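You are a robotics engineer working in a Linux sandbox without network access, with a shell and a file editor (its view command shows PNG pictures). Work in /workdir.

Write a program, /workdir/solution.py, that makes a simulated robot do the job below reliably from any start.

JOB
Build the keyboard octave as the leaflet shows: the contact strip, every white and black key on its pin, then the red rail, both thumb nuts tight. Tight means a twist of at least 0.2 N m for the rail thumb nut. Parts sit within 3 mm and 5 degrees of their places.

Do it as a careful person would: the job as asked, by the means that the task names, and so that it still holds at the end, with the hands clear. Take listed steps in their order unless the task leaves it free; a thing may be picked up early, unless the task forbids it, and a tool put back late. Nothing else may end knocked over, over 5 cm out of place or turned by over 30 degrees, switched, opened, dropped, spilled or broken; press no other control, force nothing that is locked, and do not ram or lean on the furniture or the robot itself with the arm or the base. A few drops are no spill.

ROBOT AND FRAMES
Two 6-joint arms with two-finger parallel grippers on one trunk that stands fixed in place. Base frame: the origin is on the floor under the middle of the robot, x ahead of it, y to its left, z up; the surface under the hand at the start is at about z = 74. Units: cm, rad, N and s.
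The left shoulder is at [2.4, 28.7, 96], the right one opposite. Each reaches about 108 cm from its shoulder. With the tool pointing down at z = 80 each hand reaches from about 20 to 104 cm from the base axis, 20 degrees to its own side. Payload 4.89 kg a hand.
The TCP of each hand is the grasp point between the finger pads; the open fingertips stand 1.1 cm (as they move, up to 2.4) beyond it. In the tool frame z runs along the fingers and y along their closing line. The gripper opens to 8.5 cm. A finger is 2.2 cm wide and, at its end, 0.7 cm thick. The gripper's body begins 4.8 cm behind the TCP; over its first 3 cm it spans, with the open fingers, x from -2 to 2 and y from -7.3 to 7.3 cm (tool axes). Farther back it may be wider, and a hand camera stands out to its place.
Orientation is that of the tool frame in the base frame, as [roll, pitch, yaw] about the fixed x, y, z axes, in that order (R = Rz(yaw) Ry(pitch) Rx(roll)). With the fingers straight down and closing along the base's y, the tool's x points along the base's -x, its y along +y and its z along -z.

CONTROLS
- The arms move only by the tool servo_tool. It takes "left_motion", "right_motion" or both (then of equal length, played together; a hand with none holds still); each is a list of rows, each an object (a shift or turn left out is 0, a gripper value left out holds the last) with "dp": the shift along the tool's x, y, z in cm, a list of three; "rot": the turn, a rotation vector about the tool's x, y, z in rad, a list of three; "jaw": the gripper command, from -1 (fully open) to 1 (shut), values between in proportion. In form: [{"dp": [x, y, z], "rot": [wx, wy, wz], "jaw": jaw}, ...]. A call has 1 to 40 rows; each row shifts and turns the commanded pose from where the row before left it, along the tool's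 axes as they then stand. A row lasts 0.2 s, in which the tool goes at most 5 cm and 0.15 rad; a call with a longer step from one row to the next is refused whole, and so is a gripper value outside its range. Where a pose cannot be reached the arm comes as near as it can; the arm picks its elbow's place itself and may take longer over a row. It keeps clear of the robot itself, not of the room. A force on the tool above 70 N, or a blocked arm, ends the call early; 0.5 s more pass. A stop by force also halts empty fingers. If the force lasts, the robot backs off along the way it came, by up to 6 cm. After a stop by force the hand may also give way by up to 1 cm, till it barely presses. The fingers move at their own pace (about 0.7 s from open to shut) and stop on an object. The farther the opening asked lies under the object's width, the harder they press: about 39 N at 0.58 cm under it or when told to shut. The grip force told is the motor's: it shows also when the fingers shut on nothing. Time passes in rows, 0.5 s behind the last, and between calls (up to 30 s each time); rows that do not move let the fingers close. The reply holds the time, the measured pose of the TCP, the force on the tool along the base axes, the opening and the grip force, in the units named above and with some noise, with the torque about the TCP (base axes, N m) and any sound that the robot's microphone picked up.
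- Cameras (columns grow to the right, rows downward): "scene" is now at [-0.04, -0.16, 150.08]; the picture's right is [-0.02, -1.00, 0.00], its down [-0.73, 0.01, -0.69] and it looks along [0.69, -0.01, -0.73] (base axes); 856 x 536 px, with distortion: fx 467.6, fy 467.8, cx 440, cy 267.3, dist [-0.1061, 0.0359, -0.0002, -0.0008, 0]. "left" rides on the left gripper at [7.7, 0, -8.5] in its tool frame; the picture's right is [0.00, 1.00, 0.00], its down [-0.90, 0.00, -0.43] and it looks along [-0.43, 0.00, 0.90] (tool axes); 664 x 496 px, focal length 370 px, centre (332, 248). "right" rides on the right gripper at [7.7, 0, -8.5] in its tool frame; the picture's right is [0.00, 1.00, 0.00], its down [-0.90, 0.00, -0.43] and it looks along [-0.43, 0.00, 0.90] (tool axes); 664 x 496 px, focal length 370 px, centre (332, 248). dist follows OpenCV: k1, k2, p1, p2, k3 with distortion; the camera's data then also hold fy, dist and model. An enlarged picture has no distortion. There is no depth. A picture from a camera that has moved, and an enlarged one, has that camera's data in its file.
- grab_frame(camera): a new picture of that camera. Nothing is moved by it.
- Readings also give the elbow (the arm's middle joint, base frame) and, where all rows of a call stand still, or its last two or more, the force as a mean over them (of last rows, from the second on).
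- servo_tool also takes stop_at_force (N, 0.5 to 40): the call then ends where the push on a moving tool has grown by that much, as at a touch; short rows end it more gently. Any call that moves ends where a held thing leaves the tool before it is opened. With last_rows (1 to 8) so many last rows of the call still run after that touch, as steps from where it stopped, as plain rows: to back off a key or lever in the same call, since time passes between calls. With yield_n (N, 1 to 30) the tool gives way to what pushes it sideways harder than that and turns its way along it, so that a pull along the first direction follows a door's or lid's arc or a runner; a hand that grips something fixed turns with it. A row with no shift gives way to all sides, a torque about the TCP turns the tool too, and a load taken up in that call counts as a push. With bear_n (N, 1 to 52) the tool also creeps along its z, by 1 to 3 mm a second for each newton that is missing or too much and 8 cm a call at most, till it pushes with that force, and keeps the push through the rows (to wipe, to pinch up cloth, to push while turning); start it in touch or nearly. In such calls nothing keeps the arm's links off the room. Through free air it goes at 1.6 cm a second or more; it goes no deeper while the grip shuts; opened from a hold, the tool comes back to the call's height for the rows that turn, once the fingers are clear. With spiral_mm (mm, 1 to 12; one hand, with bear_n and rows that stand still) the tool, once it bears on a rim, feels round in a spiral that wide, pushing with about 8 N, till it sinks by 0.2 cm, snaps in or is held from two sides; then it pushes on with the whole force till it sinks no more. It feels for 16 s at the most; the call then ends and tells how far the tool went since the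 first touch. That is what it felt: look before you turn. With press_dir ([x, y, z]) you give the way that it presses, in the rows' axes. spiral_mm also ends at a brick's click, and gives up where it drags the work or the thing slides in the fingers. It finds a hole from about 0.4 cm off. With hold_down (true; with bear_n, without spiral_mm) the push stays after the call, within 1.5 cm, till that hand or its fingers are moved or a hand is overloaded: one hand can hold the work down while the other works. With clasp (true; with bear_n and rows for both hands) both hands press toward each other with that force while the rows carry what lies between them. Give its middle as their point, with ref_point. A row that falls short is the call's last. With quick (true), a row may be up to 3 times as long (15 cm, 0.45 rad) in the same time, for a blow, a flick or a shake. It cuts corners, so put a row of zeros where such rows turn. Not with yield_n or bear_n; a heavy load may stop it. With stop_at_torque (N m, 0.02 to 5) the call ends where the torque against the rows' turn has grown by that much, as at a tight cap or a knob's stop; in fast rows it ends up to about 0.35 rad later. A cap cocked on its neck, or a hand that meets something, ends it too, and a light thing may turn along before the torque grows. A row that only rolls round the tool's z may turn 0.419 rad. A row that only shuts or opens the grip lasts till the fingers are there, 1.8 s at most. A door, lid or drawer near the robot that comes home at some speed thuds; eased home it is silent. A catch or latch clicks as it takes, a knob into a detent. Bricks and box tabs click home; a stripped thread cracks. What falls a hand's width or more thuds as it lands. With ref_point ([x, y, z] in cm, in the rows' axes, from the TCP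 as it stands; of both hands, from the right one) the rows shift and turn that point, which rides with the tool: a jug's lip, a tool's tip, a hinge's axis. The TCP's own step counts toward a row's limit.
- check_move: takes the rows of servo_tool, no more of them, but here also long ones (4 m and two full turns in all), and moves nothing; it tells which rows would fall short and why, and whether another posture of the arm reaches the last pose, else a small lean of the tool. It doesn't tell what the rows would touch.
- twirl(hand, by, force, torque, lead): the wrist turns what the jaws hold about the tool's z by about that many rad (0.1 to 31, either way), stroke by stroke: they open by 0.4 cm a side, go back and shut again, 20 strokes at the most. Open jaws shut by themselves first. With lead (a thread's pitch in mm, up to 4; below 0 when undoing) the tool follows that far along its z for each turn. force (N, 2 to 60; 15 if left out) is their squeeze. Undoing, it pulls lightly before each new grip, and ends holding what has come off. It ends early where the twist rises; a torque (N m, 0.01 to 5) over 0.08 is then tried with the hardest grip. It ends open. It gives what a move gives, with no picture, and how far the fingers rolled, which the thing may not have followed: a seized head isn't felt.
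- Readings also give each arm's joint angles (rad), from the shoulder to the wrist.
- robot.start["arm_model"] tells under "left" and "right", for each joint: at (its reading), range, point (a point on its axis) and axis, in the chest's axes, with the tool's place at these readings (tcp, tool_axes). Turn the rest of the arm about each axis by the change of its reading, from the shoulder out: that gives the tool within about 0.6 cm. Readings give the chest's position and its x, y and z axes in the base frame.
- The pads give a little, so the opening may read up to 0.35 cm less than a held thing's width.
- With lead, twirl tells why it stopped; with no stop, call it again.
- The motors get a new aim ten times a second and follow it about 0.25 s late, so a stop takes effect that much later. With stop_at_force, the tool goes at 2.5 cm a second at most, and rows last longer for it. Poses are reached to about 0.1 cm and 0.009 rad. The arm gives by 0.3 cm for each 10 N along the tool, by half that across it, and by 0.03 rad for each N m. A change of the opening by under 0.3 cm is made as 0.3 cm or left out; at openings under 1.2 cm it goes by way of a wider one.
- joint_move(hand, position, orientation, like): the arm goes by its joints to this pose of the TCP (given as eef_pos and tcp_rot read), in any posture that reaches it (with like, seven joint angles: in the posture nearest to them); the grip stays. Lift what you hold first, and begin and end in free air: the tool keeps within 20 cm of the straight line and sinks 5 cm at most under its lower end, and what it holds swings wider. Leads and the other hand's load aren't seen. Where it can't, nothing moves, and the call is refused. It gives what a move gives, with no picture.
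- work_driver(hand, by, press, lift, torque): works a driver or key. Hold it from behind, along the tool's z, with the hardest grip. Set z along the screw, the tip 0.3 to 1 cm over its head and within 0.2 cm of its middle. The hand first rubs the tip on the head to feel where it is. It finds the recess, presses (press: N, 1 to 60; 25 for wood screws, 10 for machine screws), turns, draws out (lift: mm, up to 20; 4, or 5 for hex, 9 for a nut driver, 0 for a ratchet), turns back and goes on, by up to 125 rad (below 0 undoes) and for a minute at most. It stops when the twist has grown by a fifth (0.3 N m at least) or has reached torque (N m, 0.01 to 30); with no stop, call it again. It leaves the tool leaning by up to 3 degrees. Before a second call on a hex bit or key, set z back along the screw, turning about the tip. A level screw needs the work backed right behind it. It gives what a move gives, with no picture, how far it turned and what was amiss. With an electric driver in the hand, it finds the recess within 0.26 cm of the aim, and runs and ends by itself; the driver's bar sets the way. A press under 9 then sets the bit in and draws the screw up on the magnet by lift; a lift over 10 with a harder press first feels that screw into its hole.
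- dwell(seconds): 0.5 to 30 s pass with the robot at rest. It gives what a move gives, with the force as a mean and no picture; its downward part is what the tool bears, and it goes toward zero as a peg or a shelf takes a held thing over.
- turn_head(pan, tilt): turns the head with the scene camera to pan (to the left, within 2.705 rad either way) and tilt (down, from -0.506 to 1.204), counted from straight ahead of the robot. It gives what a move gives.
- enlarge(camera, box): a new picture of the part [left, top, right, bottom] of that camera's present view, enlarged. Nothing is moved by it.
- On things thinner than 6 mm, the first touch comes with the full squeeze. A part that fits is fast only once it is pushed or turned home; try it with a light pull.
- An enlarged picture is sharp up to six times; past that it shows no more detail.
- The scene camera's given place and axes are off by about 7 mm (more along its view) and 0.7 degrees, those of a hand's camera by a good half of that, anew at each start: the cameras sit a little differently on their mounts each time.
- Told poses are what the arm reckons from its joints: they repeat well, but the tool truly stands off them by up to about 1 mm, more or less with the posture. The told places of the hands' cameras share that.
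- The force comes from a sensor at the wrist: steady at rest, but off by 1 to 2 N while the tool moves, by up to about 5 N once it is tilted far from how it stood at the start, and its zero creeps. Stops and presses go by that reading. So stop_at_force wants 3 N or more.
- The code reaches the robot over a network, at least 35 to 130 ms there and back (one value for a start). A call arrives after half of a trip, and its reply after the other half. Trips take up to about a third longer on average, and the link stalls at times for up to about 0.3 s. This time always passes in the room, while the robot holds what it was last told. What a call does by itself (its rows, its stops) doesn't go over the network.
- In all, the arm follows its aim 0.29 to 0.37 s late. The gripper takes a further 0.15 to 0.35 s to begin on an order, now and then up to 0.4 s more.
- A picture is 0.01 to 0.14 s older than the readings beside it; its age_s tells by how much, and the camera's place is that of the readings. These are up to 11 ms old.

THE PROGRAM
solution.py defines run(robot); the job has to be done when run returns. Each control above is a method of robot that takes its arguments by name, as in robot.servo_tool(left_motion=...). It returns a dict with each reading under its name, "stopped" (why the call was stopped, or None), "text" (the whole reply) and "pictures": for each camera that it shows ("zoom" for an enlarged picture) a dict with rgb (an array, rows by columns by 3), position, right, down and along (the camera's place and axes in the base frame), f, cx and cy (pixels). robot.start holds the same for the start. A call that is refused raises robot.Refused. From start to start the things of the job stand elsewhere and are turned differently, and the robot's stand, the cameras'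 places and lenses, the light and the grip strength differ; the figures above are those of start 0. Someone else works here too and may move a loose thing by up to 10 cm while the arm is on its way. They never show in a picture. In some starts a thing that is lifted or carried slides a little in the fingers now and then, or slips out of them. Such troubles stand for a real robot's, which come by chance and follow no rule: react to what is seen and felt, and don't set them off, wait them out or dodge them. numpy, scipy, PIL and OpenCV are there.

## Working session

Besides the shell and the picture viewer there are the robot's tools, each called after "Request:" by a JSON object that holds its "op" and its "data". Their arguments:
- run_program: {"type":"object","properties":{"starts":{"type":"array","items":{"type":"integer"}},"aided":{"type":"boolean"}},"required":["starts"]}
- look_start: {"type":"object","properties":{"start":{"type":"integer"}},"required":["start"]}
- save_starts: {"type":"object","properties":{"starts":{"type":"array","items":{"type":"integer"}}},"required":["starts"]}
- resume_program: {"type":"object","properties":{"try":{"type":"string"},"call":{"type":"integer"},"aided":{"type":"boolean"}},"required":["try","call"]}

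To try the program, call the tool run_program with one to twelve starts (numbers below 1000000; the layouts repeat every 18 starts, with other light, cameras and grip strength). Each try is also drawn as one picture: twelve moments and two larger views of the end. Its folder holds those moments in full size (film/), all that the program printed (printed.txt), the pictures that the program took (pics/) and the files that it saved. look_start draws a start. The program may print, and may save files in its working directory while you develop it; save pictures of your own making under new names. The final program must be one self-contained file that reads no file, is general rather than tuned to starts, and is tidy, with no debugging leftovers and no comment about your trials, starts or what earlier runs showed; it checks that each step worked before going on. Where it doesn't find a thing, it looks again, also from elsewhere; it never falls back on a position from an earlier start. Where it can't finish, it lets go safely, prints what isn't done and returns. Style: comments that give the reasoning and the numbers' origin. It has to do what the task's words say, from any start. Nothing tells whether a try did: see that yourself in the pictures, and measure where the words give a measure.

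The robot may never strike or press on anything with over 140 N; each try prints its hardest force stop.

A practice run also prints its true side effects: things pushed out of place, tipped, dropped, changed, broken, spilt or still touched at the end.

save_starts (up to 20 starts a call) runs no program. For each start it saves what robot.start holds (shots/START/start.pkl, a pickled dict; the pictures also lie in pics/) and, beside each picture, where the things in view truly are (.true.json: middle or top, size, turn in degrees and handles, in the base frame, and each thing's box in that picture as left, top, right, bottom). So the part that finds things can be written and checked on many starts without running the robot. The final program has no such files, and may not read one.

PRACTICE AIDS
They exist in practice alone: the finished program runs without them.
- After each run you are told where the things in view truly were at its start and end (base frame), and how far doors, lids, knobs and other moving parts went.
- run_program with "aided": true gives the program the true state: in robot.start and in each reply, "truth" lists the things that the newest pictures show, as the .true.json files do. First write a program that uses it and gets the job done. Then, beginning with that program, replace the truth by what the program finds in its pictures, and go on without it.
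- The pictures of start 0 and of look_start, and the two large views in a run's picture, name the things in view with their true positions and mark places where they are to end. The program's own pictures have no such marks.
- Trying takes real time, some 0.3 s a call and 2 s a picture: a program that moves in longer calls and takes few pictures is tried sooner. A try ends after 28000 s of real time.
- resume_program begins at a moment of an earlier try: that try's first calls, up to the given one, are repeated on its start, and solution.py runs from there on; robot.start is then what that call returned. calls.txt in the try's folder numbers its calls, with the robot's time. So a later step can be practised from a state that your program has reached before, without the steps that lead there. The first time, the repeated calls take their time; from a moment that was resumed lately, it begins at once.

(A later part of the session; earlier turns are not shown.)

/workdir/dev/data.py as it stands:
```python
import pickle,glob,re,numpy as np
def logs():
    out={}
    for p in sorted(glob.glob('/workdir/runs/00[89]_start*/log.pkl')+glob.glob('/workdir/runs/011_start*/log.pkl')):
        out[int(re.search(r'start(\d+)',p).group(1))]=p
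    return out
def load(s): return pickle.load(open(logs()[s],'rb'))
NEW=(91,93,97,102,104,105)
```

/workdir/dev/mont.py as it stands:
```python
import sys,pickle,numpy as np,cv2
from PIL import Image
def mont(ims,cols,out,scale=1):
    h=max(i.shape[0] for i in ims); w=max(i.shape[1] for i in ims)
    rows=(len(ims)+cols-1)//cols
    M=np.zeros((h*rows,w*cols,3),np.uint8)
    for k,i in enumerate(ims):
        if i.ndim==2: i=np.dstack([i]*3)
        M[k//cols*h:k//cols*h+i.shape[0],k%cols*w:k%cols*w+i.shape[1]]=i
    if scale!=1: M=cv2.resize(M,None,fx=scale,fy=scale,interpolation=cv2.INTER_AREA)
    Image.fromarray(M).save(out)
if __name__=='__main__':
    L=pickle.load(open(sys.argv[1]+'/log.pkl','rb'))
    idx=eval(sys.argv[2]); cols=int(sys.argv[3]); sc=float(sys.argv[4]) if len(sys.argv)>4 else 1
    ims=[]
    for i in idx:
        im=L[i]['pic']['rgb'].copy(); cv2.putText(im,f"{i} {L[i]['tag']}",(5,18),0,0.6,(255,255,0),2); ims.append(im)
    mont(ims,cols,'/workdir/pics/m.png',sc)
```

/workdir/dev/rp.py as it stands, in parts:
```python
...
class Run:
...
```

```bash
cd /workdir; export OMP_NUM_THREADS=1; time python dev/h_fit.py "8<=seat<=12" | cut -c1-200
```

```text
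0 270 r black key A hand [-0.05  0.06 -0.12 -0.01  0.41  0.18] 0.97 ch [ 0.02  0.02 -0.07 -0.18  0.02  0.01] 0.97 REL [-0.09  0.19  3.68  0.49  0.27  0.52]
0 272 r black key A hand [-0.03  0.02 -0.04  0.   -0.69 -0.05] 0.97 ch [ 0.04 -0.   -0.07 -0.17 -0.   -0.06] 0.91 REL [-0.    0.04  2.3  -0.03 -0.74  0.37]
0 274 r black key A hand [-0.15  0.01  0.01  0.    1.04  0.25] 0.95 ch [ 0.03  0.01 -0.07 -0.09  0.1  -0.06] 0.87 REL [-0.19 -0.07  0.18 -0.11  1.06  0.13]
0 286 r black key G hand [-0.08  0.03 -0.29 -0.02  0.16 -0.07] 0.90 ch [ 0.04 -0.02 -0.09 -0.1  -0.09  0.  ] 0.96 REL [-0.17  0.09  3.58  0.11  0.37 -0.13]
0 288 r black key G hand [-0.04  0.07 -0.27 -0.03  0.3   0.1 ] 0.92 ch [ 0.05 -0.01 -0.09 -0.13 -0.05 -0.03] 0.95 REL [ 0.06  0.12  2.27  0.59 -1.26 -0.03]
0 290 r black key G hand [-0.2   0.02 -0.12  0.    1.43  0.21] 0.93 ch [ 0.06 -0.01 -0.08 -0.12 -0.03 -0.1 ] 0.89 REL [-0.13  0.02  0.23  0.32  0.15  0.26]
0 302 r black key F hand [ 0.04  0.03 -0.14 -0.03 -0.18  0.01] 0.87 ch [ 0.04 -0.02 -0.12 -0.12 -0.01  0.02] 0.94 REL [ 0.09  0.16  3.77 -0.   -0.16 -0.29]
0 304 r black key F hand [-0.    0.04 -0.03 -0.02 -0.33  0.1 ] 0.96 ch [ 0.04 -0.02 -0.1  -0.12 -0.02  0.01] 0.94 REL [-0.02  0.03  2.38  0.47 -0.3  -0.15]
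0 306 r black key F hand [-0.27  0.03  0.21  0.01  1.89  0.19] 0.91 ch [ 0.05 -0.02 -0.09 -0.11 -0.07 -0.  ] 0.91 REL [-0.35  0.02  0.52  0.5   1.96 -0.03]
0 318 r black key D hand [-0.08  0.04 -0.04 -0.    0.5   0.09] 0.98 ch [ 0.01 -0.03 -0.11 -0.11 -0.11  0.09] 0.95 REL [0.04 0.03 3.88 0.07 0.84 0.06]
0 320 r black key D hand [-0.21  0.02  0.13  0.01  1.19  0.26] 0.89 ch [ 0.04 -0.03 -0.1  -0.11 -0.1   0.1 ] 0.95 REL [-0.21  0.01  2.48  0.03  0.89  0.22]
0 322 r black key D hand [-0.17  0.04  0.11  0.01  0.82  0.19] 0.99 ch [ 0.03 -0.02 -0.08 -0.09 -0.14  0.09] 0.94 REL [-0.18  0.    2.02  0.06  1.14  0.16]
0 325 r black key D hand [-0.03  0.05 -0.1   0.03  0.38  0.1 ] 0.99 ch [ 0.02 -0.03 -0.11 -0.12 -0.1   0.09] 0.93 REL [ 0.15 -0.04  2.26 -0.47  0.09  0.06]
0 327 r black key D hand [-0.01  0.04 -0.1   0.02 -0.52  0.08] 0.99 ch [ 0.03 -0.05 -0.08 -0.07 -0.15  0.14] 0.93 REL [ 0.11  0.03  1.84 -0.41 -0.65 -0.57]
0 330 r black key D hand [-0.07  0.03 -0.03  0.03  0.4   0.11] 0.97 ch [ 0.02 -0.04 -0.09 -0.12 -0.08  0.09] 0.93 REL [-0.19 -0.01  2.3  -0.92  0.65  0.08]
0 332 r black key D hand [-0.02  0.03 -0.03  0.03  0.24  0.11] 0.92 ch [ 0.03 -0.05 -0.08 -0.08 -0.12  0.11] 0.93 REL [-0.22 -0.01  1.93 -1.02 -0.15 -0.36]
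0 335 r black key D hand [-0.04  0.06 -0.11  0.02  0.2   0.13] 0.99 ch [ 0.   -0.03 -0.1  -0.09 -0.1   0.11] 0.93 REL [-0.07 -0.02  2.23 -1.41  0.2  -0.32]
0 337 r black key D hand [-0.07  0.01  0.14  0.   -0.23 -0.05] 0.91 ch [ 0.04 -0.05 -0.08 -0.1  -0.1   0.09] 0.93 REL [ 0.01  0.07  2.13 -1.37 -0.76 -0.49]
0 340 r black key D hand [-0.03  0.04 -0.08  0.01  0.22  0.17] 0.95 ch [ 0.02 -0.03 -0.11 -0.1  -0.06  0.04] 0.95 REL [-0.07 -0.11  2.36 -0.9  -0.29  0.24]
0 342 r black key D hand [-0.16  0.    0.08  0.01  0.67  0.14] 0.95 ch [ 0.02 -0.03 -0.09  0.17 -0.18  0.16] 0.90 REL [-0.15 -0.12  0.27 -1.45  0.17 -0.09]
0 354 r black key C hand [-0.04  0.04  0.03 -0.01  1.83 -0.27] 0.65 ch [ 0.01 -0.   -0.07  0.23 -0.13  0.13] 0.94 REL [ 0.1   0.08  3.83 -0.14  2.08 -0.46]
0 356 r black key C hand [ 0.07  0.07 -0.15 -0.01  1.25 -0.32] 0.86 ch [ 0.02 -0.04 -0.06  0.18 -0.13  0.11] 0.92 REL [ 0.71  0.09  1.92 -0.56 -2.46 -0.5 ]
0 358 r black key C hand [-0.02  0.09 -0.22 -0.01  3.41 -0.16] 0.91 ch [ 0.04 -0.   -0.08  0.13 -0.06  0.03] 0.92 REL [ 0.72  0.05  1.65 -0.51 -0.37 -0.16]
0 361 r black key C hand [-0.03  0.06 -0.18 -0.    3.31  0.5 ] 0.98 ch [ 0.02 -0.01 -0.07  0.17 -0.17  0.17] 0.92 REL [ 0.96  0.02  1.6  -0.69 -1.05  0.25]
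0 363 r black key C hand [-0.46  0.02  0.16 -0.02  2.83  0.08] 0.98 ch [ 0.04 -0.05 -0.09  0.25 -0.15  0.2 ] 0.90 REL [-0.03 -0.01  1.84 -0.19 -2.4   0.13]
0 366 r black key C hand [-0.26  0.06  0.04 -0.01  3.77  0.38] 0.82 ch [ 0.04 -0.05 -0.08  0.27 -0.13  0.17] 0.90 REL [-0.14  0.09  2.16  0.31 -1.88  0.5 ]
0 368 r black key C hand [ 0.    0.02  0.3   0.    1.47 -0.18] 0.95 ch [ 0.04 -0.02 -0.05  0.29 -0.05  0.2 ] 0.88 REL [ 0.12  0.09  0.74  0.78 -4.27 -0.12]
5 226 r black key A hand [-0.1   0.05 -0.05  0.01 -0.29  0.27] 0.62 ch [-0.01  0.05 -0.01 -0.08 -0.14 -0.04] 0.94 REL [-0.1  -0.13  3.83  0.4  -0.38  0.73]
5 228 r black key A hand [-0.09  0.03 -0.08 -0.01 -0.31  0.22] 0.82 ch [-0.01  0.05 -0.04  0.06 -0.08  0.12] 0.96 REL [-0.02  0.05  2.3  -0.68  0.05  0.1 ]
5 230 r black key A hand [-0.16  0.04 -0.02  0.02  0.03 -0.11] 0.88 ch [-0.02  0.04 -0.05  0.04 -0.11  0.08] 0.97 REL [-0.13 -0.01  1.84 -1.08  0.13  0.25]
5 233 r black key A hand [-0.08  0.06 -0.11  0.01 -0.39 -0.01] 0.71 ch [-0.    0.04 -0.05  0.01 -0.14  0.06] 0.97 REL [ 0.1  -0.01  2.23 -1.06 -0.38  0.38]
5 235 r black key A hand [-0.09  0.02 -0.08 -0.01 -0.31  0.08] 0.84 ch [-0.03  0.02 -0.03  0.05 -0.11  0.11] 0.96 REL [ 0.14  0.05  1.77 -2.02 -0.21 -0.11]
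5 238 r black key A hand [-0.28  0.02  0.1   0.01  0.61  0.02] 0.83 ch [-0.    0.02 -0.03  0.05 -0.1   0.11] 0.96 REL [-0.38 -0.13  2.44 -2.63  0.6  -0.71]
5 240 r black key A hand [-0.17  0.08 -0.04  0.02  0.53  0.08] 0.91 ch [-0.03  0.05 -0.04 -0.11 -0.17 -0.02] 0.93 REL [-0.19 -0.09  1.79 -2.91  0.07 -0.48]
5 243 r black key A hand [-0.11  0.03 -0.12  0.04 -0.01  0.06] 0.94 ch [-0.02  0.02 -0.05 -0.07 -0.13 -0.02] 0.93 REL [ 0.01 -0.08  2.24 -2.94  0.01 -0.47]
5 245 r black key A hand [-0.14  0.06 -0.05  0.    0.45  0.31] 0.92 ch [ 0.01  0.05 -0.04 -0.08 -0.13 -0.01] 0.94 REL [ 0.    0.    1.78 -3.47  0.3  -0.33]
5 248 r black key A hand [-0.11  0.05 -0.1   0.03 -0.05  0.16] 0.98 ch [-0.02  0.03 -0.05 -0.05 -0.11  0.04] 0.94 REL [-0.07 -0.17  2.25 -2.96 -0.22 -0.56]
5 250 r black key A hand [-0.08  0.05 -0.17  0.03 -0.02  0.16] 0.98 ch [-0.01  0.02 -0.06 -0.12 -0.16 -0.03] 0.93 REL [ 0.02 -0.24  1.68 -3.4  -0.55 -0.45]
5 253 r black key A hand [-0.1   0.06 -0.17  0.04 -0.01  0.1 ] 1.00 ch [-0.04  0.02 -0.05 -0.09 -0.14 -0.03] 0.93 REL [ 0.3  -0.13  2.19 -3.42 -0.15 -1.03]
5 255 r black key A hand [-0.14  0.09 -0.05  0.02  0.27  0.25] 0.98 ch [-0.02  0.06 -0.04 -0.12 -0.14 -0.03] 0.94 REL [ 0.39 -0.09  1.7  -2.9  -0.1  -0.41]
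5 258 r black key A hand [-0.13  0.07 -0.07  0.03  0.24  0.18] 0.94 ch [-0.04  0.05 -0.03 -0.04 -0.12  0.05] 0.96 REL [-0.31 -0.08  2.31 -2.51 -0.15 -0.49]
5 260 r black key A hand [-0.16  0.07 -0.06  0.01  0.31  0.17] 0.98 ch [-0.03  0.04 -0.03 -0.06 -0.14  0.03] 0.95 REL [-0.32 -0.11  1.76 -1.61  0.05 -0.5 ]
5 281 l black key G hand [-0.15 -0.14  0.19  0.02  0.67  0.35] 0.90 ch [ 0.12 -0.1   0.06 -0.01 -0.18 -0.1 ] 0.96 REL [-0.33  0.05  3.98  0.23  0.95  0.41]
5 283 l black key G hand [-0.19 -0.14  0.2   0.01  0.8   0.29] 0.79 ch [ 0.1  -0.11  0.04 -0.02 -0.26 -0.07] 0.95 REL [ 0.2  -0.07  2.11  0.23 -1.36  0.85]
5 285 l black key G hand [-0.21 -0.12  0.2   0.01  0.97  0.2 ] 0.78 ch [ 0.1  -0.1   0.04 -0.   -0.27 -0.06] 0.96 REL [ 0.18 -0.13  2.03 -0.89 -1.18  0.27]
5 288 l black key G hand [-0.12 -0.12  0.08  0.01 -0.26  0.19] 0.89 ch [ 0.11 -0.1   0.05 -0.01 -0.23 -0.11] 0.94 REL [ 0.3  -0.03  2.11 -0.89 -1.92 -0.2 ]
5 290 l black key G hand [-0.13 -0.15  0.03  0.02 -0.19  0.07] 0.88 ch [ 0.09 -0.1   0.04 -0.04 -0.22 -0.12] 0.89 REL [ 0.16 -0.1   1.84 -1.64 -1.81  0.26]
5 293 l black key G hand [-0.19 -0.16  0.14  0.02  0.88  0.15] 0.86 ch [ 0.1  -0.11  0.04 -0.03 -0.23 -0.1 ] 0.91 REL [-0.07 -0.    2.29 -1.66 -0.79  0.3 ]
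5 295 l black key G hand [-0.28 -0.15  0.26  0.01  1.03  0.16] 0.89 ch [ 0.1  -0.11  0.03 -0.03 -0.24 -0.08] 0.93 REL [-0.19 -0.17  2.07 -2.18 -0.57 -0.19]
5 298 l black key G hand [-0.13 -0.12  0.06  0.01 -0.32  0.1 ] 0.89 ch [ 0.11 -0.09  0.05 -0.   -0.26 -0.04] 0.96 REL [ 0.07  0.03  2.1  -2.2  -1.84  0.2 ]
5 300 l black key G hand [-0.21 -0.14  0.16  0.01  0.45  0.08] 0.81 ch [ 0.12 -0.1   0.04 -0.03 -0.25 -0.06] 0.95 REL [-0.03  0.02  2.01 -2.18 -1.49  0.18]
5 303 l black key G hand [-0.12 -0.13  0.02  0.01 -0.27 -0.01] 0.81 ch [ 0.1  -0.1   0.03 -0.03 -0.26 -0.09] 0.94 REL [ 0.05 -0.18  2.11 -2.17 -1.85  0.2 ]
5 305 l black key G hand [-0.13 -0.13  0.01  0.02 -0.17  0.04] 0.86 ch [ 0.11 -0.11  0.04  0.01 -0.28 -0.03] 0.97 REL [ 0.06 -0.21  1.83 -3.69 -1.74  0.11]
5 308 l black key G hand [-0.14 -0.17  0.05  0.02 -0.04  0.06] 0.87 ch [ 0.11 -0.13  0.04  0.03 -0.24 -0.  ] 0.95 REL [ 0.33 -0.21  2.1  -3.71 -1.64  0.1 ]
5 310 l black key G hand [-0.22 -0.14  0.17  0.03  1.08  0.01] 0.95 ch [ 0.1  -0.11  0.04  0.01 -0.25 -0.02] 0.94 REL [ 0.29 -0.1   1.97 -3.17 -0.51  0.04]
5 313 l black key G hand [-0.19 -0.16  0.17  0.03  0.93  0.02] 0.85 ch [ 0.1  -0.1   0.06  0.03 -0.27 -0.04] 0.95 REL [-0.23 -0.1   2.2  -3.18 -1.12  0.59]
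5 315 l black key G hand [-0.01 -0.12  0.03  0.02  1.55  0.01] 0.91 ch [ 0.11 -0.09  0.03  0.02 -0.28 -0.02] 0.95 REL [-0.14 -0.17  1.83 -3.19  0.11  0.04]
5 337 l black key G hand [-0.13 -0.15  0.11  0.01 -0.24  0.21] 0.81 ch [ 0.09 -0.12  0.06  0.   -0.17 -0.06] 0.96 REL [-0.06 -0.21  3.93  0.21 -0.07 -0.23]
5 339 l black key G hand [-0.11 -0.15  0.15  0.01  0.66  0.19] 0.83 ch [ 0.11 -0.11  0.04 -0.   -0.25 -0.04] 0.95 REL [-0.01 -0.1   2.2  -0.25 -0.02  0.94]
5 341 l black key G hand [-0.13 -0.18  0.2   0.01  0.77  0.15] 0.87 ch [ 0.1  -0.13  0.06  0.   -0.24 -0.06] 0.96 REL [ 0.05 -0.01  1.84 -0.32  0.2  -0.12]
5 344 l black key G hand [-0.14 -0.12  0.21  0.01  1.05  0.11] 0.84 ch [ 0.11 -0.11  0.05 -0.02 -0.21 -0.07] 0.97 REL [ 0.11 -0.01  2.4  -0.3   0.33 -0.15]
5 346 l black key G hand [-0.11 -0.13  0.19  0.02  0.92  0.07] 0.83 ch [ 0.11 -0.1   0.05  0.   -0.21 -0.09] 0.96 REL [ 0.11 -0.01  1.86 -1.11  0.21 -0.18]
5 349 l black key G hand [-0.22 -0.13  0.25  0.01  0.84  0.1 ] 0.92 ch [ 0.11 -0.11  0.04 -0.03 -0.19 -0.08] 0.96 REL [-0.29 -0.02  2.33 -1.15  0.11 -0.17]
5 351 l black key G hand [-0.25 -0.14  0.32  0.02  1.94  0.14] 0.79 ch [ 0.11 -0.1   0.03 -0.02 -0.24 -0.09] 0.95 REL [-0.25 -0.08  2.02 -1.95  1.26  0.26]
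5 354 l black key G hand [-0.09 -0.14  0.05  0.02 -0.26  0.06] 0.92 ch [ 0.09 -0.11  0.04  0.   -0.2  -0.09] 0.95 REL [ 0.02 -0.    2.29 -2.08 -0.93  0.23]
5 356 l black key G hand [-0.26 -0.16  0.37  0.    1.45  0.18] 0.94 ch [ 0.11 -0.11  0.06 -0.01 -0.24 -0.09] 0.94 REL [-0.21  0.03  2.04 -1.52  0.88 -0.14]
5 359 l black key G hand [-0.09 -0.13  0.05  0.02 -0.07  0.04] 0.85 ch [ 0.11 -0.09  0.04  0.01 -0.24 -0.08] 0.96 REL [ 0.05 -0.23  2.25 -2.09 -1.33  0.19]
5 361 l black key G hand [-0.29 -0.14  0.33  0.02  1.47  0.03] 0.89 ch [ 0.1  -0.09  0.04  0.   -0.25 -0.05] 0.95 REL [-0.21 -0.1   2.03 -1.97  0.92 -0.33]
5 364 l black key G hand [-0.15 -0.11  0.2   0.03  1.05 -0.04] 0.88 ch [ 0.11 -0.09  0.05  0.   -0.23 -0.06] 0.95 REL [ 0.28 -0.12  2.25 -1.96  0.35  0.2 ]
5 366 l black key G hand [-0.14 -0.13  0.18  0.04  1.06  0.03] 0.99 ch [ 0.1  -0.11  0.03  0.   -0.25 -0.07] 0.97 REL [ 0.28 -0.04  1.88 -2.47  0.45  0.15]
5 369 l black key G hand [-0.12 -0.14  0.13  0.03  0.84 -0.02] 0.92 ch [ 0.11 -0.12  0.03  0.01 -0.22 -0.06] 0.95 REL [-0.26 -0.11  2.29 -2.02  0.03 -0.36]
5 371 l black key G hand [-0.23 -0.1   0.26  0.03  1.98 -0.09] 0.81 ch [ 0.11 -0.08  0.03 -0.02 -0.25 -0.06] 0.95 REL [-0.39  0.01  1.97 -2.06  1.12  0.12]
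5 393 l black key G hand [-0.18 -0.12  0.13  0.01 -0.26  0.26] 0.80 ch [ 0.09 -0.1   0.05  0.01 -0.16 -0.05] 0.97 REL [-0.15 -0.14  4.    0.26  0.13  0.28]
5 395 l black key G hand [-0.28 -0.15  0.28  0.02  0.76  0.12] 0.91 ch [ 0.1  -0.11  0.05  0.01 -0.19 -0.05] 0.94 REL [-0.33 -0.02  2.65 -0.83  0.67 -0.44]
5 397 l black key G hand [-0.23 -0.14  0.29  0.02  1.37  0.02] 0.85 ch [ 0.14 -0.1   0.04 -0.02 -0.22 -0.09] 0.95 REL [-0.26 -0.07  1.95 -1.66  1.7   0.  ]
5 400 l black key G hand [-0.11 -0.14  0.05  0.02 -0.51 -0.05] 0.93 ch [ 0.12 -0.1   0.06 -0.   -0.19 -0.07] 0.95 REL [-0.01 -0.08  2.35 -1.68 -0.21 -0.06]
5 402 l black key G hand [-0.15 -0.14  0.07  0.03 -0.46 -0.09] 0.93 ch [ 0.09 -0.11  0.04  0.01 -0.23 -0.06] 0.95 REL [-0.   -0.11  1.76 -2.2  -0.52 -0.11]
5 405 l black key G hand [-0.03 -0.11  0.06  0.03  1.77 -0.03] 0.90 ch [ 0.11 -0.08  0.03 -0.   -0.2  -0.1 ] 0.94 REL [-0.15 -0.    2.37 -2.19  2.07 -0.06]
5 407 l black key G hand [-0.4  -0.13  0.35  0.02  1.81 -0.01] 0.68 ch [ 0.07 -0.09  0.03 -0.03 -0.21 -0.08] 0.95 REL [-0.59 -0.09  2.03 -1.76  1.9  -0.16]
5 410 l black key G hand [-0.15 -0.11  0.09  0.02 -0.13 -0.08] 0.99 ch [ 0.12 -0.09  0.04 -0.01 -0.19 -0.11] 0.95 REL [-0.14 -0.01  2.41 -2.24 -0.08  0.35]
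5 412 l black key G hand [-0.14 -0.13  0.07  0.01 -0.16 -0.04] 0.99 ch [ 0.1  -0.1   0.05 -0.01 -0.21 -0.08] 0.96 REL [-0.01  0.09  1.74 -2.25 -0.07 -0.16]
5 415 l black key G hand [-0.37 -0.11  0.39  0.02  1.72  0.09] 0.71 ch [ 0.09 -0.1   0.05  0.   -0.21 -0.08] 0.95 REL [-0.22 -0.19  2.48 -2.83  0.84 -0.11]
5 417 l black key G hand [-0.3  -0.12  0.35  0.01  1.21  0.1 ] 0.70 ch [ 0.12 -0.09  0.05  0.01 -0.24 -0.08] 0.95 REL [-0.14 -0.17  2.06 -2.79  0.46  0.4 ]
5 420 l black key G hand [-0.18 -0.14  0.16  0.02  1.04 -0.02] 0.89 ch [ 0.1  -0.11  0.05 -0.01 -0.19 -0.08] 0.96 REL [ 0.28 -0.09  2.34 -2.82  0.58  0.4 ]
5 422 l black key G hand [-0.15 -0.12  0.13  0.01 -0.13 -0.01] 0.98 ch [ 0.1  -0.1   0.06  0.03 -0.22 -0.08] 0.95 REL [ 0.37 -0.14  1.66 -2.3  -1.   -0.16]
5 425 l black key G hand [-0.23 -0.12  0.24  0.01  1.51 -0.06] 0.76 ch [ 0.13 -0.09  0.06  0.01 -0.18 -0.08] 0.95 REL [-0.39 -0.13  2.4  -2.33  0.58  0.4 ]
5 427 l black key G hand [-0.26 -0.11  0.26  0.02  1.62 -0.03] 0.72 ch [ 0.11 -0.1   0.03  0.01 -0.2  -0.08] 0.94 REL [-0.45 -0.    1.98 -2.66  1.24 -0.09]
5 449 l black key G hand [-0.12 -0.15  0.16  0.01  1.04  0.27] 0.75 ch [ 0.11 -0.12  0.05 -0.01 -0.15 -0.07] 0.96 REL [-0.16 -0.1   3.94 -0.25  1.3   0.55]
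5 451 l black key G hand [-0.08 -0.13 -0.01  0.02  0.03  0.05] 0.91 ch [ 0.1  -0.09  0.04 -0.02 -0.19 -0.08] 0.97 REL [-0.11 -0.04  2.36  0.93  0.22  0.33]
5 453 l black key G hand [-0.12 -0.16  0.28  0.01 -0.23  0.06] 0.81 ch [ 0.11 -0.1   0.04 -0.01 -0.21 -0.1 ] 0.94 REL [ 0.16 -0.07  2.14 -0.2  -2.43 -0.06]
5 456 l black key G hand [-0.1  -0.15  0.19  0.01 -0.12  0.08] 0.89 ch [ 0.1  -0.1   0.05 -0.03 -0.2  -0.1 ] 0.94 REL [ 0.15 -0.01  2.33 -0.75 -1.93 -0.04]
5 458 l black key G hand [-0.17 -0.15  0.14  0.01  1.33  0.08] 0.89 ch [ 0.1  -0.11  0.04 -0.02 -0.2  -0.1 ] 0.94 REL [ 0.2  -0.02  2.   -1.15 -0.88 -0.07]
5 461 l black key G hand [-0.1  -0.13  0.23  0.02 -0.31  0.02] 0.81 ch [ 0.11 -0.1   0.06 -0.02 -0.2  -0.11] 0.92 REL [-0.   -0.02  2.28 -1.25 -2.53  0.42]
5 463 l black key G hand [-0.36 -0.12  0.36  0.02  2.03  0.01] 0.76 ch [ 0.09 -0.09  0.05 -0.1  -0.42 -0.16] 0.92 REL [-0.22 -0.12  0.46 -1.87 -0.36 -0.11]
5 476 r black key A hand [ 0.01  0.06 -0.16 -0.04  0.18 -0.18] 0.98 ch [-0.03  0.04 -0.04 -0.15 -0.18 -0.1 ] 0.97 REL [-0.03 -0.03  3.7   0.31  0.13  0.15]
5 478 r black key A hand [ 0.01  0.04 -0.14 -0.03  0.1  -0.05] 0.96 ch [-0.03  0.05 -0.04 -0.17 -0.21 -0.13] 0.96 REL [ 0.02 -0.04  2.25  0.33  0.7  -0.33]
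5 480 r black key A hand [ 0.05  0.07 -0.2  -0.05  0.2  -0.02] 1.00 ch [-0.03  0.06 -0.05 -0.15 -0.2  -0.13] 0.94 REL [ 0.01  0.11  1.7   1.37  0.28 -0.18]
5 483 r black key A hand [ 0.01  0.05 -0.15 -0.05  0.21 -0.01] 1.00 ch [-0.02  0.05 -0.05 -0.17 -0.21 -0.11] 0.96 REL [ 0.18  0.09  2.21  1.39  0.29 -0.2 ]
5 485 r black key A hand [-0.05  0.03 -0.11  0.    0.71 -0.05] 0.88 ch [-0.04  0.04 -0.03 -0.17 -0.16 -0.17] 0.98 REL [ 0.11  0.04  0.11  1.45  0.74 -0.18]
5 515 l black key F hand [-0.2  -0.12  0.18  0.02  0.71  0.14] 0.83 ch [ 0.13 -0.07  0.02 -0.1  -0.27 -0.19] 0.95 REL [-0.28 -0.04  4.02  0.31  1.09  0.13]
5 517 l black key F hand [-0.22 -0.11  0.16  0.03  0.63  0.1 ] 0.94 ch [ 0.12 -0.09  0.02 -0.1  -0.3  -0.2 ] 0.92 REL [-0.19 -0.06  2.55 -0.72  1.04  0.09]
5 519 l black key F hand [-0.22 -0.12  0.18  0.03  0.97 -0.02] 0.92 ch [ 0.11 -0.08  0.02 -0.04 -0.3  -0.17] 0.93 REL [-0.19 -0.1   1.86 -1.63  0.86 -0.08]
5 522 l black key F hand [-0.22 -0.12  0.2   0.03  0.87 -0.06] 0.96 ch [ 0.11 -0.08  0.03 -0.07 -0.29 -0.18] 0.94 REL [ 0.11 -0.01  2.31 -1.6  -0.27 -0.12]
5 524 l black key F hand [-0.22 -0.12  0.17  0.03  0.82 -0.09] 0.97 ch [ 0.11 -0.06  0.03 -0.04 -0.29 -0.17] 0.91 REL [ 0.1  -0.14  1.32 -1.12 -0.79 -0.16]
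5 527 l black key F hand [-0.19 -0.14  0.13  0.03  0.71 -0.01] 0.96 ch [ 0.11 -0.09  0.01 -0.05 -0.31 -0.17] 0.94 REL [-0.12 -0.07  2.31 -1.62 -0.89  0.43]
5 529 l black key F hand [-0.18 -0.15  0.14  0.02  0.61 -0.02] 0.94 ch [ 0.11 -0.13  0.01  0.01 -0.34 -0.15] 0.94 REL [-0.15 -0.07  1.9  -1.7  -0.36 -0.11]
5 532 l black key F hand [-0.54 -0.12  0.5   0.01  2.59  0.03] 0.88 ch [ 0.09 -0.06  0.04 -0.03 -0.29 -0.16] 0.94 REL [-0.33  0.06  2.65 -1.15  0.99 -0.06]
5 534 l black key F hand [-0.23 -0.12  0.19  0.02  0.8  -0.01] 0.97 ch [ 0.12 -0.08  0.04 -0.03 -0.29 -0.16] 0.94 REL [ 0.02  0.01  1.95 -1.66 -0.24 -0.08]
5 537 l black key F hand [-0.2  -0.12  0.02  0.01 -0.2  -0.19] 0.92 ch [ 0.09 -0.08  0.01 -0.05 -0.29 -0.17] 0.94 REL [ 0.11 -0.19  2.18 -1.63 -1.81  0.27]
5 539 l black key F hand [-0.3  -0.13  0.25  0.01  1.49 -0.13] 0.94 ch [ 0.11 -0.09  0.02 -0.01 -0.36 -0.16] 0.94 REL [-0.07 -0.15  0.3  -1.69  0.47 -0.21]
5 569 l black key D hand [-0.16 -0.16  0.02  0.02 -0.49 -0.18] 0.94 ch [ 0.07 -0.13  0.04  0.09 -0.16 -0.08] 0.95 REL [-0.12 -0.15  3.82 -0.05 -0.63 -0.31]
5 571 l black key D hand [-0.27 -0.15  0.18  0.02  0.69 -0.07] 0.93 ch [ 0.09 -0.11  0.03  0.04 -0.16 -0.08] 0.94 REL [-0.29 -0.06  2.59 -0.01  1.13  0.9 ]
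5 573 l black key D hand [-0.27 -0.13  0.2   0.02  0.7  -0.08] 0.98 ch [ 0.08 -0.11  0.04  0.02 -0.12 -0.07] 0.95 REL [-0.18 -0.02  1.92  0.48  0.7   0.37]
5 576 l black key D hand [-0.14 -0.11  0.01  0.02 -0.55 -0.16] 0.99 ch [ 0.09 -0.1   0.04  0.04 -0.12 -0.13] 0.94 REL [ 0.13 -0.02  2.27 -0.93 -0.55 -0.12]
5 578 l black key D hand [-0.41 -0.14  0.32  0.02  1.58 -0.04] 0.97 ch [ 0.08 -0.1   0.04  0.02 -0.1  -0.1 ] 0.94 REL [-0.22 -0.03  2.07 -0.89  1.68 -0.05]
5 581 l black key D hand [-0.15 -0.13 -0.08  0.   -0.45 -0.05] 0.97 ch [ 0.08 -0.12  0.02  0.05 -0.15 -0.07] 0.95 REL [-0.07 -0.16  2.34 -1.45 -0.42  0.41]
5 583 l black key D hand [-0.25 -0.13  0.23  0.02  1.57 -0.07] 0.73 ch [ 0.11 -0.11  0.05  0.01 -0.13 -0.12] 0.94 REL [-0.35 -0.03  1.96 -1.41  1.7  -0.07]
5 586 l black key D hand [-0.31 -0.11  0.26  0.03  1.02 -0.11] 0.95 ch [ 0.09 -0.11  0.05  0.04 -0.13 -0.12] 0.95 REL [-0.27 -0.03  2.47 -1.43  1.03 -0.09]
5 588 l black key D hand [-0.3  -0.14  0.27  0.02  1.01 -0.12] 0.97 ch [ 0.08 -0.11  0.04  0.02 -0.14 -0.14] 0.95 REL [-0.19 -0.03  2.   -1.93  1.14 -0.1 ]
5 591 l black key D hand [-0.15 -0.13  0.12  0.01  0.69 -0.05] 0.92 ch [ 0.1  -0.11  0.05  0.05 -0.19 -0.11] 0.95 REL [-0.14 -0.14  2.49 -1.97  0.75 -0.05]
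5 593 l black key D hand [-0.37 -0.16  0.3   0.01  1.49 -0.09] 0.91 ch [ 0.07 -0.11  0.05  0.   -0.13 -0.12] 0.94 REL [-0.09 -0.13  1.56 -1.86 -0.06  0.42]
5 596 l black key D hand [-0.16 -0.15  0.13  0.01  0.7  -0.03] 0.91 ch [ 0.1  -0.12  0.05  0.03 -0.15 -0.14] 0.93 REL [ 0.4  -0.15  2.17 -2.4  -0.83  0.43]
5 598 l black key D hand [-0.17 -0.16  0.05  0.    0.07 -0.03] 1.00 ch [ 0.09 -0.13  0.06  0.04 -0.13 -0.13] 0.94 REL [ 0.4  -0.13  1.88 -2.41 -1.42  0.45]
5 601 l black key D hand [-0.23 -0.12  0.16  0.02  0.9  -0.05] 0.99 ch [ 0.11 -0.11  0.04  0.03 -0.15 -0.13] 0.93 REL [-0.24 -0.1   2.22 -2.4  -0.68 -0.07]
5 603 l black key D hand [-0.17 -0.14  0.14  0.    1.09  0.01] 0.87 ch [ 0.09 -0.11  0.05  0.03 -0.12 -0.11] 0.95 REL [-0.3  -0.09  1.96 -2.47 -0.3   0.44]
5 625 l black key D hand [-0.11 -0.13  0.19  0.02  1.1   0.04] 0.91 ch [ 0.11 -0.09  0.04  0.1  -0.16 -0.08] 0.96 REL [-0.24 -0.05  3.94 -0.06  1.37  0.21]
5 627 l black key D hand [-0.13 -0.15  0.21  0.03  0.5   0.01] 0.99 ch [ 0.1  -0.11  0.06  0.02 -0.14 -0.1 ] 0.94 REL [-0.13 -0.09  2.42 -1.12  0.76 -0.27]
5 629 l black key D hand [-0.1  -0.13  0.08  0.02 -0.59 -0.04] 0.97 ch [ 0.08 -0.11  0.07  0.02 -0.12 -0.12] 0.93 REL [ 0.07  0.    1.86 -1.18 -2.25  0.05]
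5 632 l black key D hand [-0.16 -0.11  0.21  0.02  0.66  0.03] 0.99 ch [ 0.1  -0.1   0.06  0.02 -0.13 -0.1 ] 0.95 REL [ 0.21 -0.11  2.23 -1.19 -1.11  0.08]
5 634 l black key D hand [-0.1  -0.12  0.07  0.02 -0.56 -0.07] 0.93 ch [ 0.09 -0.1   0.03  0.02 -0.12 -0.13] 0.93 REL [ 0.15 -0.02  1.83 -1.19 -1.71  0.01]
5 637 l black key D hand [-0.31 -0.13  0.35  0.01  1.09 -0.05] 0.92 ch [ 0.09 -0.1   0.05  0.03 -0.12 -0.13] 0.94 REL [-0.26 -0.07  2.43 -1.71 -0.57  0.13]
5 639 l black key D hand [-0.22 -0.12  0.3   0.01  1.44 -0.03] 1.00 ch [ 0.09 -0.09  0.04 -0.02 -0.12 -0.08] 0.90 REL [-0.11 -0.16  0.29 -1.09 -0.22  0.11]
5 669 l black key C hand [-0.12 -0.15  0.06  0.02 -0.52  0.15] 0.82 ch [ 0.11 -0.13  0.07  0.13 -0.06 -0.11] 0.94 REL [-0.15 -0.16  3.83 -0.15 -0.36  0.29]
5 671 l black key C hand [-0.16 -0.13  0.13  0.02  0.59  0.18] 0.80 ch [ 0.09 -0.12  0.07  0.06  0.07 -0.1 ] 0.90 REL [ 0.09 -0.04  2.28 -0.02 -0.46  0.31]
5 673 l black key C hand [-0.11 -0.13  0.03  0.01 -0.52  0.13] 0.94 ch [ 0.1  -0.11  0.06  0.09  0.05 -0.12] 0.88 REL [ 0.11 -0.06  1.72 -0.98 -1.21 -0.24]
5 676 l black key C hand [-0.11 -0.13  0.04  0.02 -0.49  0.15] 0.89 ch [ 0.08 -0.11  0.06  0.08  0.06 -0.1 ] 0.89 REL [ 0.22 -0.05  2.15 -1.47 -1.14  0.26]
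5 678 l black key C hand [-0.17 -0.15  0.16  0.02  0.45  0.23] 0.92 ch [ 0.08 -0.13  0.07  0.07  0.04 -0.09] 0.88 REL [ 0.1  -0.1   1.28 -1.98 -0.68  0.26]
5 681 l black key C hand [-0.16 -0.13  0.12  0.02  0.42  0.15] 0.86 ch [ 0.07 -0.12  0.06  0.09  0.03 -0.06] 0.90 REL [-0.15 -0.05  2.25 -2.46 -0.18 -0.31]
5 683 l black key C hand [-0.08 -0.14  0.    0.02 -0.59 -0.02] 0.88 ch [ 0.09 -0.14  0.07  0.13  0.01 -0.08] 0.90 REL [-0.07 -0.09  1.68 -2.49 -1.53  0.26]
5 686 l black key C hand [-0.13 -0.15  0.07  0.01 -0.58  0.  ] 0.85 ch [ 0.09 -0.13  0.07  0.11 -0.08 -0.16] 0.94 REL [ 0.04 -0.08  2.21 -3.46 -1.43  0.36]
5 688 l black key C hand [-0.08 -0.16 -0.06  0.01 -0.04 -0.23] 0.95 ch [ 0.06 -0.13  0.03  0.09 -0.17 -0.19] 0.93 REL [ 0.14 -0.13 -0.05 -3.95 -0.81  0.14]
real	0m37.321s
user	0m36.504s
sys	0m0.460s
```

```bash
cd /workdir; ls runs | tail -12; ls runs/015*/ | head -30; cut -c1-260 runs/015*/trace.txt | head -70; ls dev
```

```text
011_start91
011_start93
011_start97
012_start0
012_start1
012_start13
012_start5
013_start0
014_start0
014_start1
014_start5
015_start0
calls.txt
film
film.png
pics
printed.txt
solution.py
trace.txt
b_ch.py
b_data.py
b_keys.py
b_pad.py
b_pad2.py
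base0.py
build.py
bundle.py
cal.pkl
cal2.pkl
ch.pkl
collect.py
collect2.py
data.py
ed.py
ex1.py
ex2.py
ex3.py
ex4.py
ex_sp.py
h_data.py
h_fit.py
held.pkl
idn.py
kin0.py
lib.py
meas0.py
meas1.py
meas2.py
meas3.py
meas4.py
meas5.py
mkworld.py
model.py
mont.py
mtools.py
rp.py
samples.pkl
t_board.py
t_c2.py
t_c3.py
t_cal.py
t_col.py
t_find.py
t_g.py
t_g2.py
t_hand.py
t_head.py
t_id.py
t_plan.py
t_v.py
t_x.py
tail.py
tkin.py
tmp.py
worlds.py
zoomat.py
```

```bash
cd /workdir; cat dev/ex_sp.py; cut -c1-300 runs/015*/trace.txt | head -50;  cut -c1-300 runs/015*/printed.txt | head -30
```

```text
def run(robot):
    import pickle
    robot.start=dict(robot.start); robot.start['arm_model']=pickle.loads(RESUME[1])['model']
    r=robot.dwell(seconds=0.5); robot.start.update({k:v for k,v in r.items() if k!='pictures'})
    name='left' if r['left_finger_force']>r['right_finger_force'] and r['left_grip_width']>.5 or r['right_grip_width']<.5 else 'right'
    a=Arm(robot,name); P=a.pose.copy(); print(name,P[:3,3],a.opening)
    down=(-P[2,:3]).tolist()
    def spiral(off,mm=4,n=9):
        a.move(rigid((*off,0))@P,step=1); t=a.reply['clock']
        a.play([],rest=2,bear_n=n,spiral_mm=mm,press_dir=down)
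        print('spiral',off,'->',a.pose[:3,3]-P[:3,3],a.reply[name+'_force'],'%.1fs'%(a.reply['clock']-t),'open %.2f'%a.opening,'|',(a.reply['stopped'] or '')[:200],'|',[l[:200] for l in a.reply['text'].splitlines() if not l.startswith(('left_','right_','clock','chest','head','stopped'))][:2])
        e=a.pose[:3,3]-P[:3,3]; a.move(raised(a.pose,-e[2]),step=.5); return e
    def push(off,f):
        a.move(rigid((*off,0))@P,step=1)
        s=a.feel(rigid((*off,-1.3))@P,force=f,step=.13)
        print('push',off,f,s,a.pose[:3,3]-P[:3,3],a.reply[name+'_force'])
        a.move(raised(a.pose,P[2,3]-a.pose[2,3]),step=.5)
    robot.grab_frame(camera=name)
    e=spiral((0,0))
    robot.grab_frame(camera=name)
    if e[2]<-.9: P=rigid((e[0],e[1],0))@P
    for off in ((0,0),(.1,0),(-.1,0),(0,.1),(0,-.1),(.17,0),(-.17,0),(0,.17),(0,-.17)): push(off,12)
    robot.grab_frame(camera=name)
    for off in ((.25,0),(0,-.25),(-.3,.2)): spiral(off)
    robot.grab_frame(camera=name)
left [82.78 -1.08 80.01] 2.0
spiral (0, 0) -> [-0.58  0.22 -1.89] [9.5, -4.4, 3.9] 18.5s open 2.05 |  | ["left joints allow a turn about the tool's z of: [4.887, -1.047]", 'the left tool went since the first touch: [-0.56, 0.22, 0.0]']
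push (0, 0) 12 False [ 0.08  0.   -0.94] [0.9, 0.5, 5.5]
push (0.1, 0) 12 False [ 0.13  0.   -0.91] [-1.1, 1.1, 4.9]
push (-0.1, 0) 12 False [-0.06  0.01 -0.99] [-1.0, 1.0, 7.0]
push (0, 0.1) 12 False [ 0.03 -0.02 -1.01] [-1.5, 0.7, 5.2]
push (0, -0.1) 12 False [ 0.05  0.   -0.95] [-0.6, 1.8, 5.9]
push (0.17, 0) 12 False [ 0.15  0.02 -1.01] [-3.8, 0.9, 5.4]
push (-0.17, 0) 12 True [-0.14  0.03 -0.66] [1.1, -0.2, 0.2]
push (0, 0.17) 12 False [ 0.01  0.12 -0.97] [-1.7, 1.1, 5.5]
push (0, -0.17) 12 False [ 0.04 -0.19 -0.64] [-3.7, 1.7, 11.1]
spiral (0.25, 0) -> [ 0.05  0.11 -1.38] [-0.5, -1.2, 1.4] 5.9s open 2.00 | stopped in row 2 (left hand): it sank and bears again, or is held from two sides; the commanded pose is now the measured one | ["left joints allow a turn about the tool's z of: [4.887, -1.047]", 'the left tool went since the 
spiral (0, -0.25) -> [-0.18 -0.03 -1.9 ] [-0.9, 0.3, 2.3] 6.4s open 2.00 | stopped in row 2 (left hand): it sank and bears again, or is held from two sides; the commanded pose is now the measured one | ["left joints allow a turn about the tool's z of: [4.887, -1.047]", 'the left tool went since the 
spiral (-0.3, 0.2) -> [-0.26 -0.02 -1.65] [-0.6, -0.1, 0.1] 7.5s open 2.00 | stopped in row 2 (left hand): it sank and bears again, or is held from two sides; the commanded pose is now the measured one | ["left joints allow a turn about the tool's z of: [4.887, -1.047]", 'the left tool went since th
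```

```bash
cd /workdir; export OMP_NUM_THREADS=1; python dev/h_fit.py "seat==13" | cut -c1-200 | head -24
```

```text
0 381 l rail        hand [ 0.19 -0.01 -0.2   0.    0.09  0.01] 1.00 ch [-0.08 -0.07 -0.04  0.32  0.17  0.11] 0.94 REL [ 0.14 -0.16  4.14 -0.46  0.14  0.18]
0 383 l rail        hand [ 0.21 -0.01 -0.26  0.   -0.27 -0.06] 0.98 ch [-0.07 -0.09 -0.05  0.35  0.12  0.18] 0.94 REL [ 0.11 -0.29  2.55 -0.79 -0.33 -0.4 ]
0 385 l rail        hand [ 0.16 -0.06 -0.12  0.    0.58  0.09] 1.00 ch [-0.07 -0.03  0.    0.44 -0.01  0.34] 0.97 REL [ 0.08  0.43  2.07 -0.1  -0.31 -0.43]
0 388 l rail        hand [ 0.16 -0.03 -0.24  0.   -0.1   0.11] 1.00 ch [-0.08 -0.08 -0.04  0.38  0.05  0.29] 0.96 REL [ 0.26  0.45  2.68 -1.17  0.16 -0.34]
0 390 l rail        hand [ 0.19 -0.01 -0.25  0.   -0.11 -0.  ] 0.99 ch [-0.05 -0.08 -0.03  0.34  0.09  0.22] 0.95 REL [ 0.26  0.35  2.   -0.74 -0.41 -0.53]
0 393 l rail        hand [ 0.16 -0.   -0.28  0.   -0.07 -0.04] 0.98 ch [-0.06 -0.07 -0.05  0.37  0.1   0.29] 0.96 REL [-0.06  0.33  2.75 -1.13 -0.35 -0.53]
0 395 l rail        hand [ 0.18 -0.05 -0.25  0.   -0.12 -0.01] 0.97 ch [-0.06 -0.1  -0.02  0.41 -0.02  0.32] 0.95 REL [ 0.06  0.37  1.97 -0.82 -0.29 -0.12]
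0 398 l rail        hand [ 0.23 -0.01 -0.23  0.    0.09  0.18] 1.00 ch [-0.06 -0.07 -0.01  0.42  0.05  0.29] 0.98 REL [ 0.29  0.38  2.72 -1.02  0.15  0.19]
0 400 l rail        hand [ 0.17 -0.05 -0.14  0.    0.69  0.18] 1.00 ch [-0.03 -0.06 -0.02  0.33 -0.01  0.19] 0.96 REL [ 0.17  0.44  2.07 -0.04 -0.25  0.19]
0 403 l rail        hand [ 0.11  0.   -0.24  0.   -0.09  0.02] 0.98 ch [-0.05 -0.08 -0.06  0.37  0.1   0.1 ] 0.99 REL [ 0.18  0.34  2.71 -1.09 -0.42  0.19]
0 405 l rail        hand [ 0.21 -0.04 -0.25  0.    0.16  0.22] 1.00 ch [-0.08 -0.07 -0.    0.45  0.08  0.36] 0.97 REL [ 0.3   0.1   1.98 -0.69 -0.39  0.12]
0 408 l rail        hand [ 0.2  -0.05 -0.14  0.    0.68  0.1 ] 1.00 ch [-0.09 -0.08 -0.06  0.35  0.14  0.18] 0.98 REL [ 0.57  0.29  2.87 -0.3  -0.45  0.25]
0 410 l rail        hand [ 0.16 -0.05 -0.22  0.    0.06  0.14] 1.00 ch [-0.05 -0.06  0.01  0.4  -0.14  0.32] 0.96 REL [ 0.57  0.3   1.93 -0.74 -0.17  0.14]
0 413 l rail        hand [ 0.11 -0.   -0.35  0.   -0.52  0.01] 0.97 ch [-0.05 -0.06 -0.04  0.38  0.11  0.28] 0.96 REL [ 0.05  0.42  2.73 -1.3  -0.42  0.05]
0 415 l rail        hand [ 0.19 -0.04 -0.26  0.    0.09  0.19] 1.00 ch [-0.01 -0.05  0.03  0.35 -0.22  0.31] 0.98 REL [ 0.03  0.24  1.89 -0.67 -0.09  0.67]
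0 435 l rail        hand [ 0.15  0.03 -0.26  0.   -0.48 -0.02] 0.97 ch [-0.09 -0.13 -0.03  0.12  0.13  0.21] 0.97 REL [ 0.33  0.05  4.12 -1.01  0.13  0.29]
0 437 l rail        hand [ 0.15 -0.06 -0.15 -0.    0.16  0.06] 0.99 ch [-0.07 -0.09  0.    0.39 -0.2   0.35] 0.93 REL [ 0.31  0.25  2.73 -0.63  0.    0.31]
0 439 l rail        hand [ 0.11 -0.04 -0.19 -0.    0.08  0.07] 1.00 ch [-0.06 -0.07 -0.06  0.33  0.11  0.18] 0.94 REL [ 0.37  0.39  2.   -0.66 -0.31  0.48]
0 442 l rail        hand [ 0.12 -0.04 -0.18  0.    0.19  0.06] 1.00 ch [-0.07 -0.05 -0.05  0.39  0.03  0.28] 0.96 REL [ 0.56  0.25  2.75 -0.61  0.41  0.39]
0 444 l rail        hand [ 0.18 -0.01 -0.15 -0.    0.12  0.1 ] 0.99 ch [-0.05 -0.08 -0.03  0.33  0.08  0.06] 0.97 REL [ 0.53  0.26  1.98 -0.61 -0.28  0.63]
0 447 l rail        hand [ 0.12 -0.06 -0.17 -0.    0.17  0.1 ] 0.99 ch [-0.06 -0.06 -0.05  0.42  0.06  0.27] 0.98 REL [ 0.21  0.46  2.82 -0.65 -0.26  0.42]
0 449 l rail        hand [ 0.14 -0.05 -0.15 -0.    0.13  0.11] 1.00 ch [-0.01 -0.06 -0.    0.36 -0.04  0.23] 0.98 REL [ 0.17  0.28  1.93 -0.63 -0.16  0.47]
0 452 l rail        hand [ 0.19 -0.02 -0.16  0.    0.22  0.12] 1.00 ch [-0.04 -0.05 -0.02  0.44  0.12  0.32] 0.98 REL [ 0.39  0.44  2.74 -0.62 -0.32  0.39]
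0 454 l rail        hand [ 0.12 -0.03 -0.15 -0.    0.15  0.12] 1.00 ch [-0.08 -0.07 -0.03  0.48  0.07  0.23] 0.96 REL [ 0.39  0.38  1.98 -0.73  0.19  0.48]Exception ignored on flushing sys.stdout:
BrokenPipeError: [Errno 32] Broken pipe
```

```bash
cd /workdir; export OMP_NUM_THREADS=1; cat > dev/tmp.py <<'E'
exec(open('/workdir/dev/lib.py').read())
for d in sorted(glob.glob('/workdir/runs/*')):
    try: R=Run(d)
    except Exception as e: continue
    for c in R.calls:
        if c[1]=='enlarge' and c[0] in R.file:
            p=json.load(open(R.file[c[0]][:-4]+'.json')); print(d[-11:],c[0],c[2],cv2.imread(R.file[c[0]]).shape,round(p['f']),p['cx'],p['cy'])
E
python dev/tmp.py | head -12; grep -h enlarge runs/00[1-9]*/calls.txt | head -8 | cut -c1-200; grep -n "state saved\|^.*insert\|take\|survey\|missing" runs/014_start0/trace.txt | cut -c1-60 | head -40
```

```text
/012_start0 5 {'camera': 'scene', 'box': [81, 167, 796, 401]} (537, 856, 3) 526 428.9 247.9
/012_start1 5 {'camera': 'scene', 'box': [85, 169, 794, 402]} (537, 856, 3) 526 427.6 246.0
012_start13 5 {'camera': 'scene', 'box': [128, 180, 749, 384]} (537, 856, 3) 526 429.1 247.7
/012_start5 5 {'camera': 'scene', 'box': [101, 173, 778, 396]} (537, 856, 3) 526 427.6 246.2
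/013_start0 5 {'camera': 'scene', 'box': [81, 167, 796, 402]} (537, 856, 3) 526 428.9 247.3
/013_start0 25 {'camera': 'scene', 'box': [142, 189, 747, 396]} (537, 856, 3) 630 420.2 232.1
/014_start0 5 {'camera': 'scene', 'box': [81, 167, 796, 401]} (537, 856, 3) 526 428.9 247.9
/014_start0 25 {'camera': 'scene', 'box': [142, 188, 747, 396]} (537, 856, 3) 630 420.2 232.8
/014_start5 5 {'camera': 'scene', 'box': [101, 173, 778, 396]} (537, 856, 3) 526 427.6 246.2
/014_start5 25 {'camera': 'scene', 'box': [123, 178, 658, 356]} (537, 856, 3) 679 511.3 268.6
/014_start5 493 {'camera': 'scene', 'box': [124, 177, 657, 355]} (537, 856, 3) 682 511.6 270.2
/014_start5 547 {'camera': 'scene', 'box': [124, 177, 657, 355]} (537, 856, 3) 682 511.6 270.2
1 0.1 s enlarge
2 0.2 s enlarge
3 0.3 s enlarge
4 0.4 s enlarge
5 0.5 s enlarge
6 0.5 s enlarge
7 0.6 s enlarge
8 0.7 s enlarge
2:[22 37] state saved; filled 0
3:[22 37] survey contact strip
20:[90 184]  missing [0, 0, 0, 0, 0] mat [78.98 -1.07 74.98]
21:[90 184] take contact strip0 [85.   24.45 76.29] h90 r0 p
23:[95 203] insert contact strip [1.69 0.   0.  ]
38:[121 237] state saved; filled 1
39:[121 237] take white key1 [ 67.52 -12.26  75.89] h-93 r0 
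40:[124 245]   ! take a white key is not where it was
43:[128 250] state saved; filled 1
44:[128 250] survey white key
46:[132 258]  missing [0, 0, 0, 0, 0] mat [78.98 -1.07 74.98
47:[132 258] take white key2 [61.27  0.14 75.8 ] h161 r0 p-7
49:[137 274] insert white key E [-0.07  2.35  1.  ]
55:[148 295] state saved; filled 2
56:[148 295] take white key1 [ 64.52 -12.13  75.88] h-101 r0
58:[153 306] insert white key A [-0.07 -4.7   1.  ]
64:[164 324] state saved; filled 3
65:[164 324] take white key2 [63.8   9.66 75.89] h1 r0 p-0 l
67:[170 338] insert white key B [-0.07 -7.05  1.  ]
76:[186 361] state saved; filled 4
77:[186 361] take white key1 [ 71.96 -23.62  75.89] h-2 r0 p
79:[192 374] insert white key G [-0.07 -2.35  1.  ]
85:[203 391] state saved; filled 5
86:[203 391] take white key0 [ 71.95 -29.1   75.89] h2 r0 p-
88:[208 400] insert white key F [-0.07  0.    1.  ]
94:[219 417] state saved; filled 6
95:[219 417] take white key1 [72.01 26.97 75.89] h-2 r0 p-0 
97:[225 430] insert white key D [-0.07  4.7   1.  ]
109:[246 458] state saved; filled 7
110:[246 458] take white key0 [72.   32.47 75.89] h3 r0 p-0 
112:[251 467] insert white key C [-0.07  7.05  1.  ]
118:[262 486] state saved; filled 8
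119:[262 486] take black key0 [ 90.08 -20.2   76.44] h116 r0
121:[268 500] insert black key A sharp [ 2.37 -5.88  1.  ]
127:[279 520] state saved; filled 9
128:[279 520] take black key0 [ 59.75 -27.7   75.38] h-83 r0
130:[284 530] insert black key G sharp [ 2.37 -3.53  1.  ]
136:[295 550] state saved; filled 10
137:[295 550] take black key0 [ 96.16 -35.11  76.44] h4 r0 p
139:[300 559] insert black key F sharp [ 2.37 -1.18  1.  ]
```

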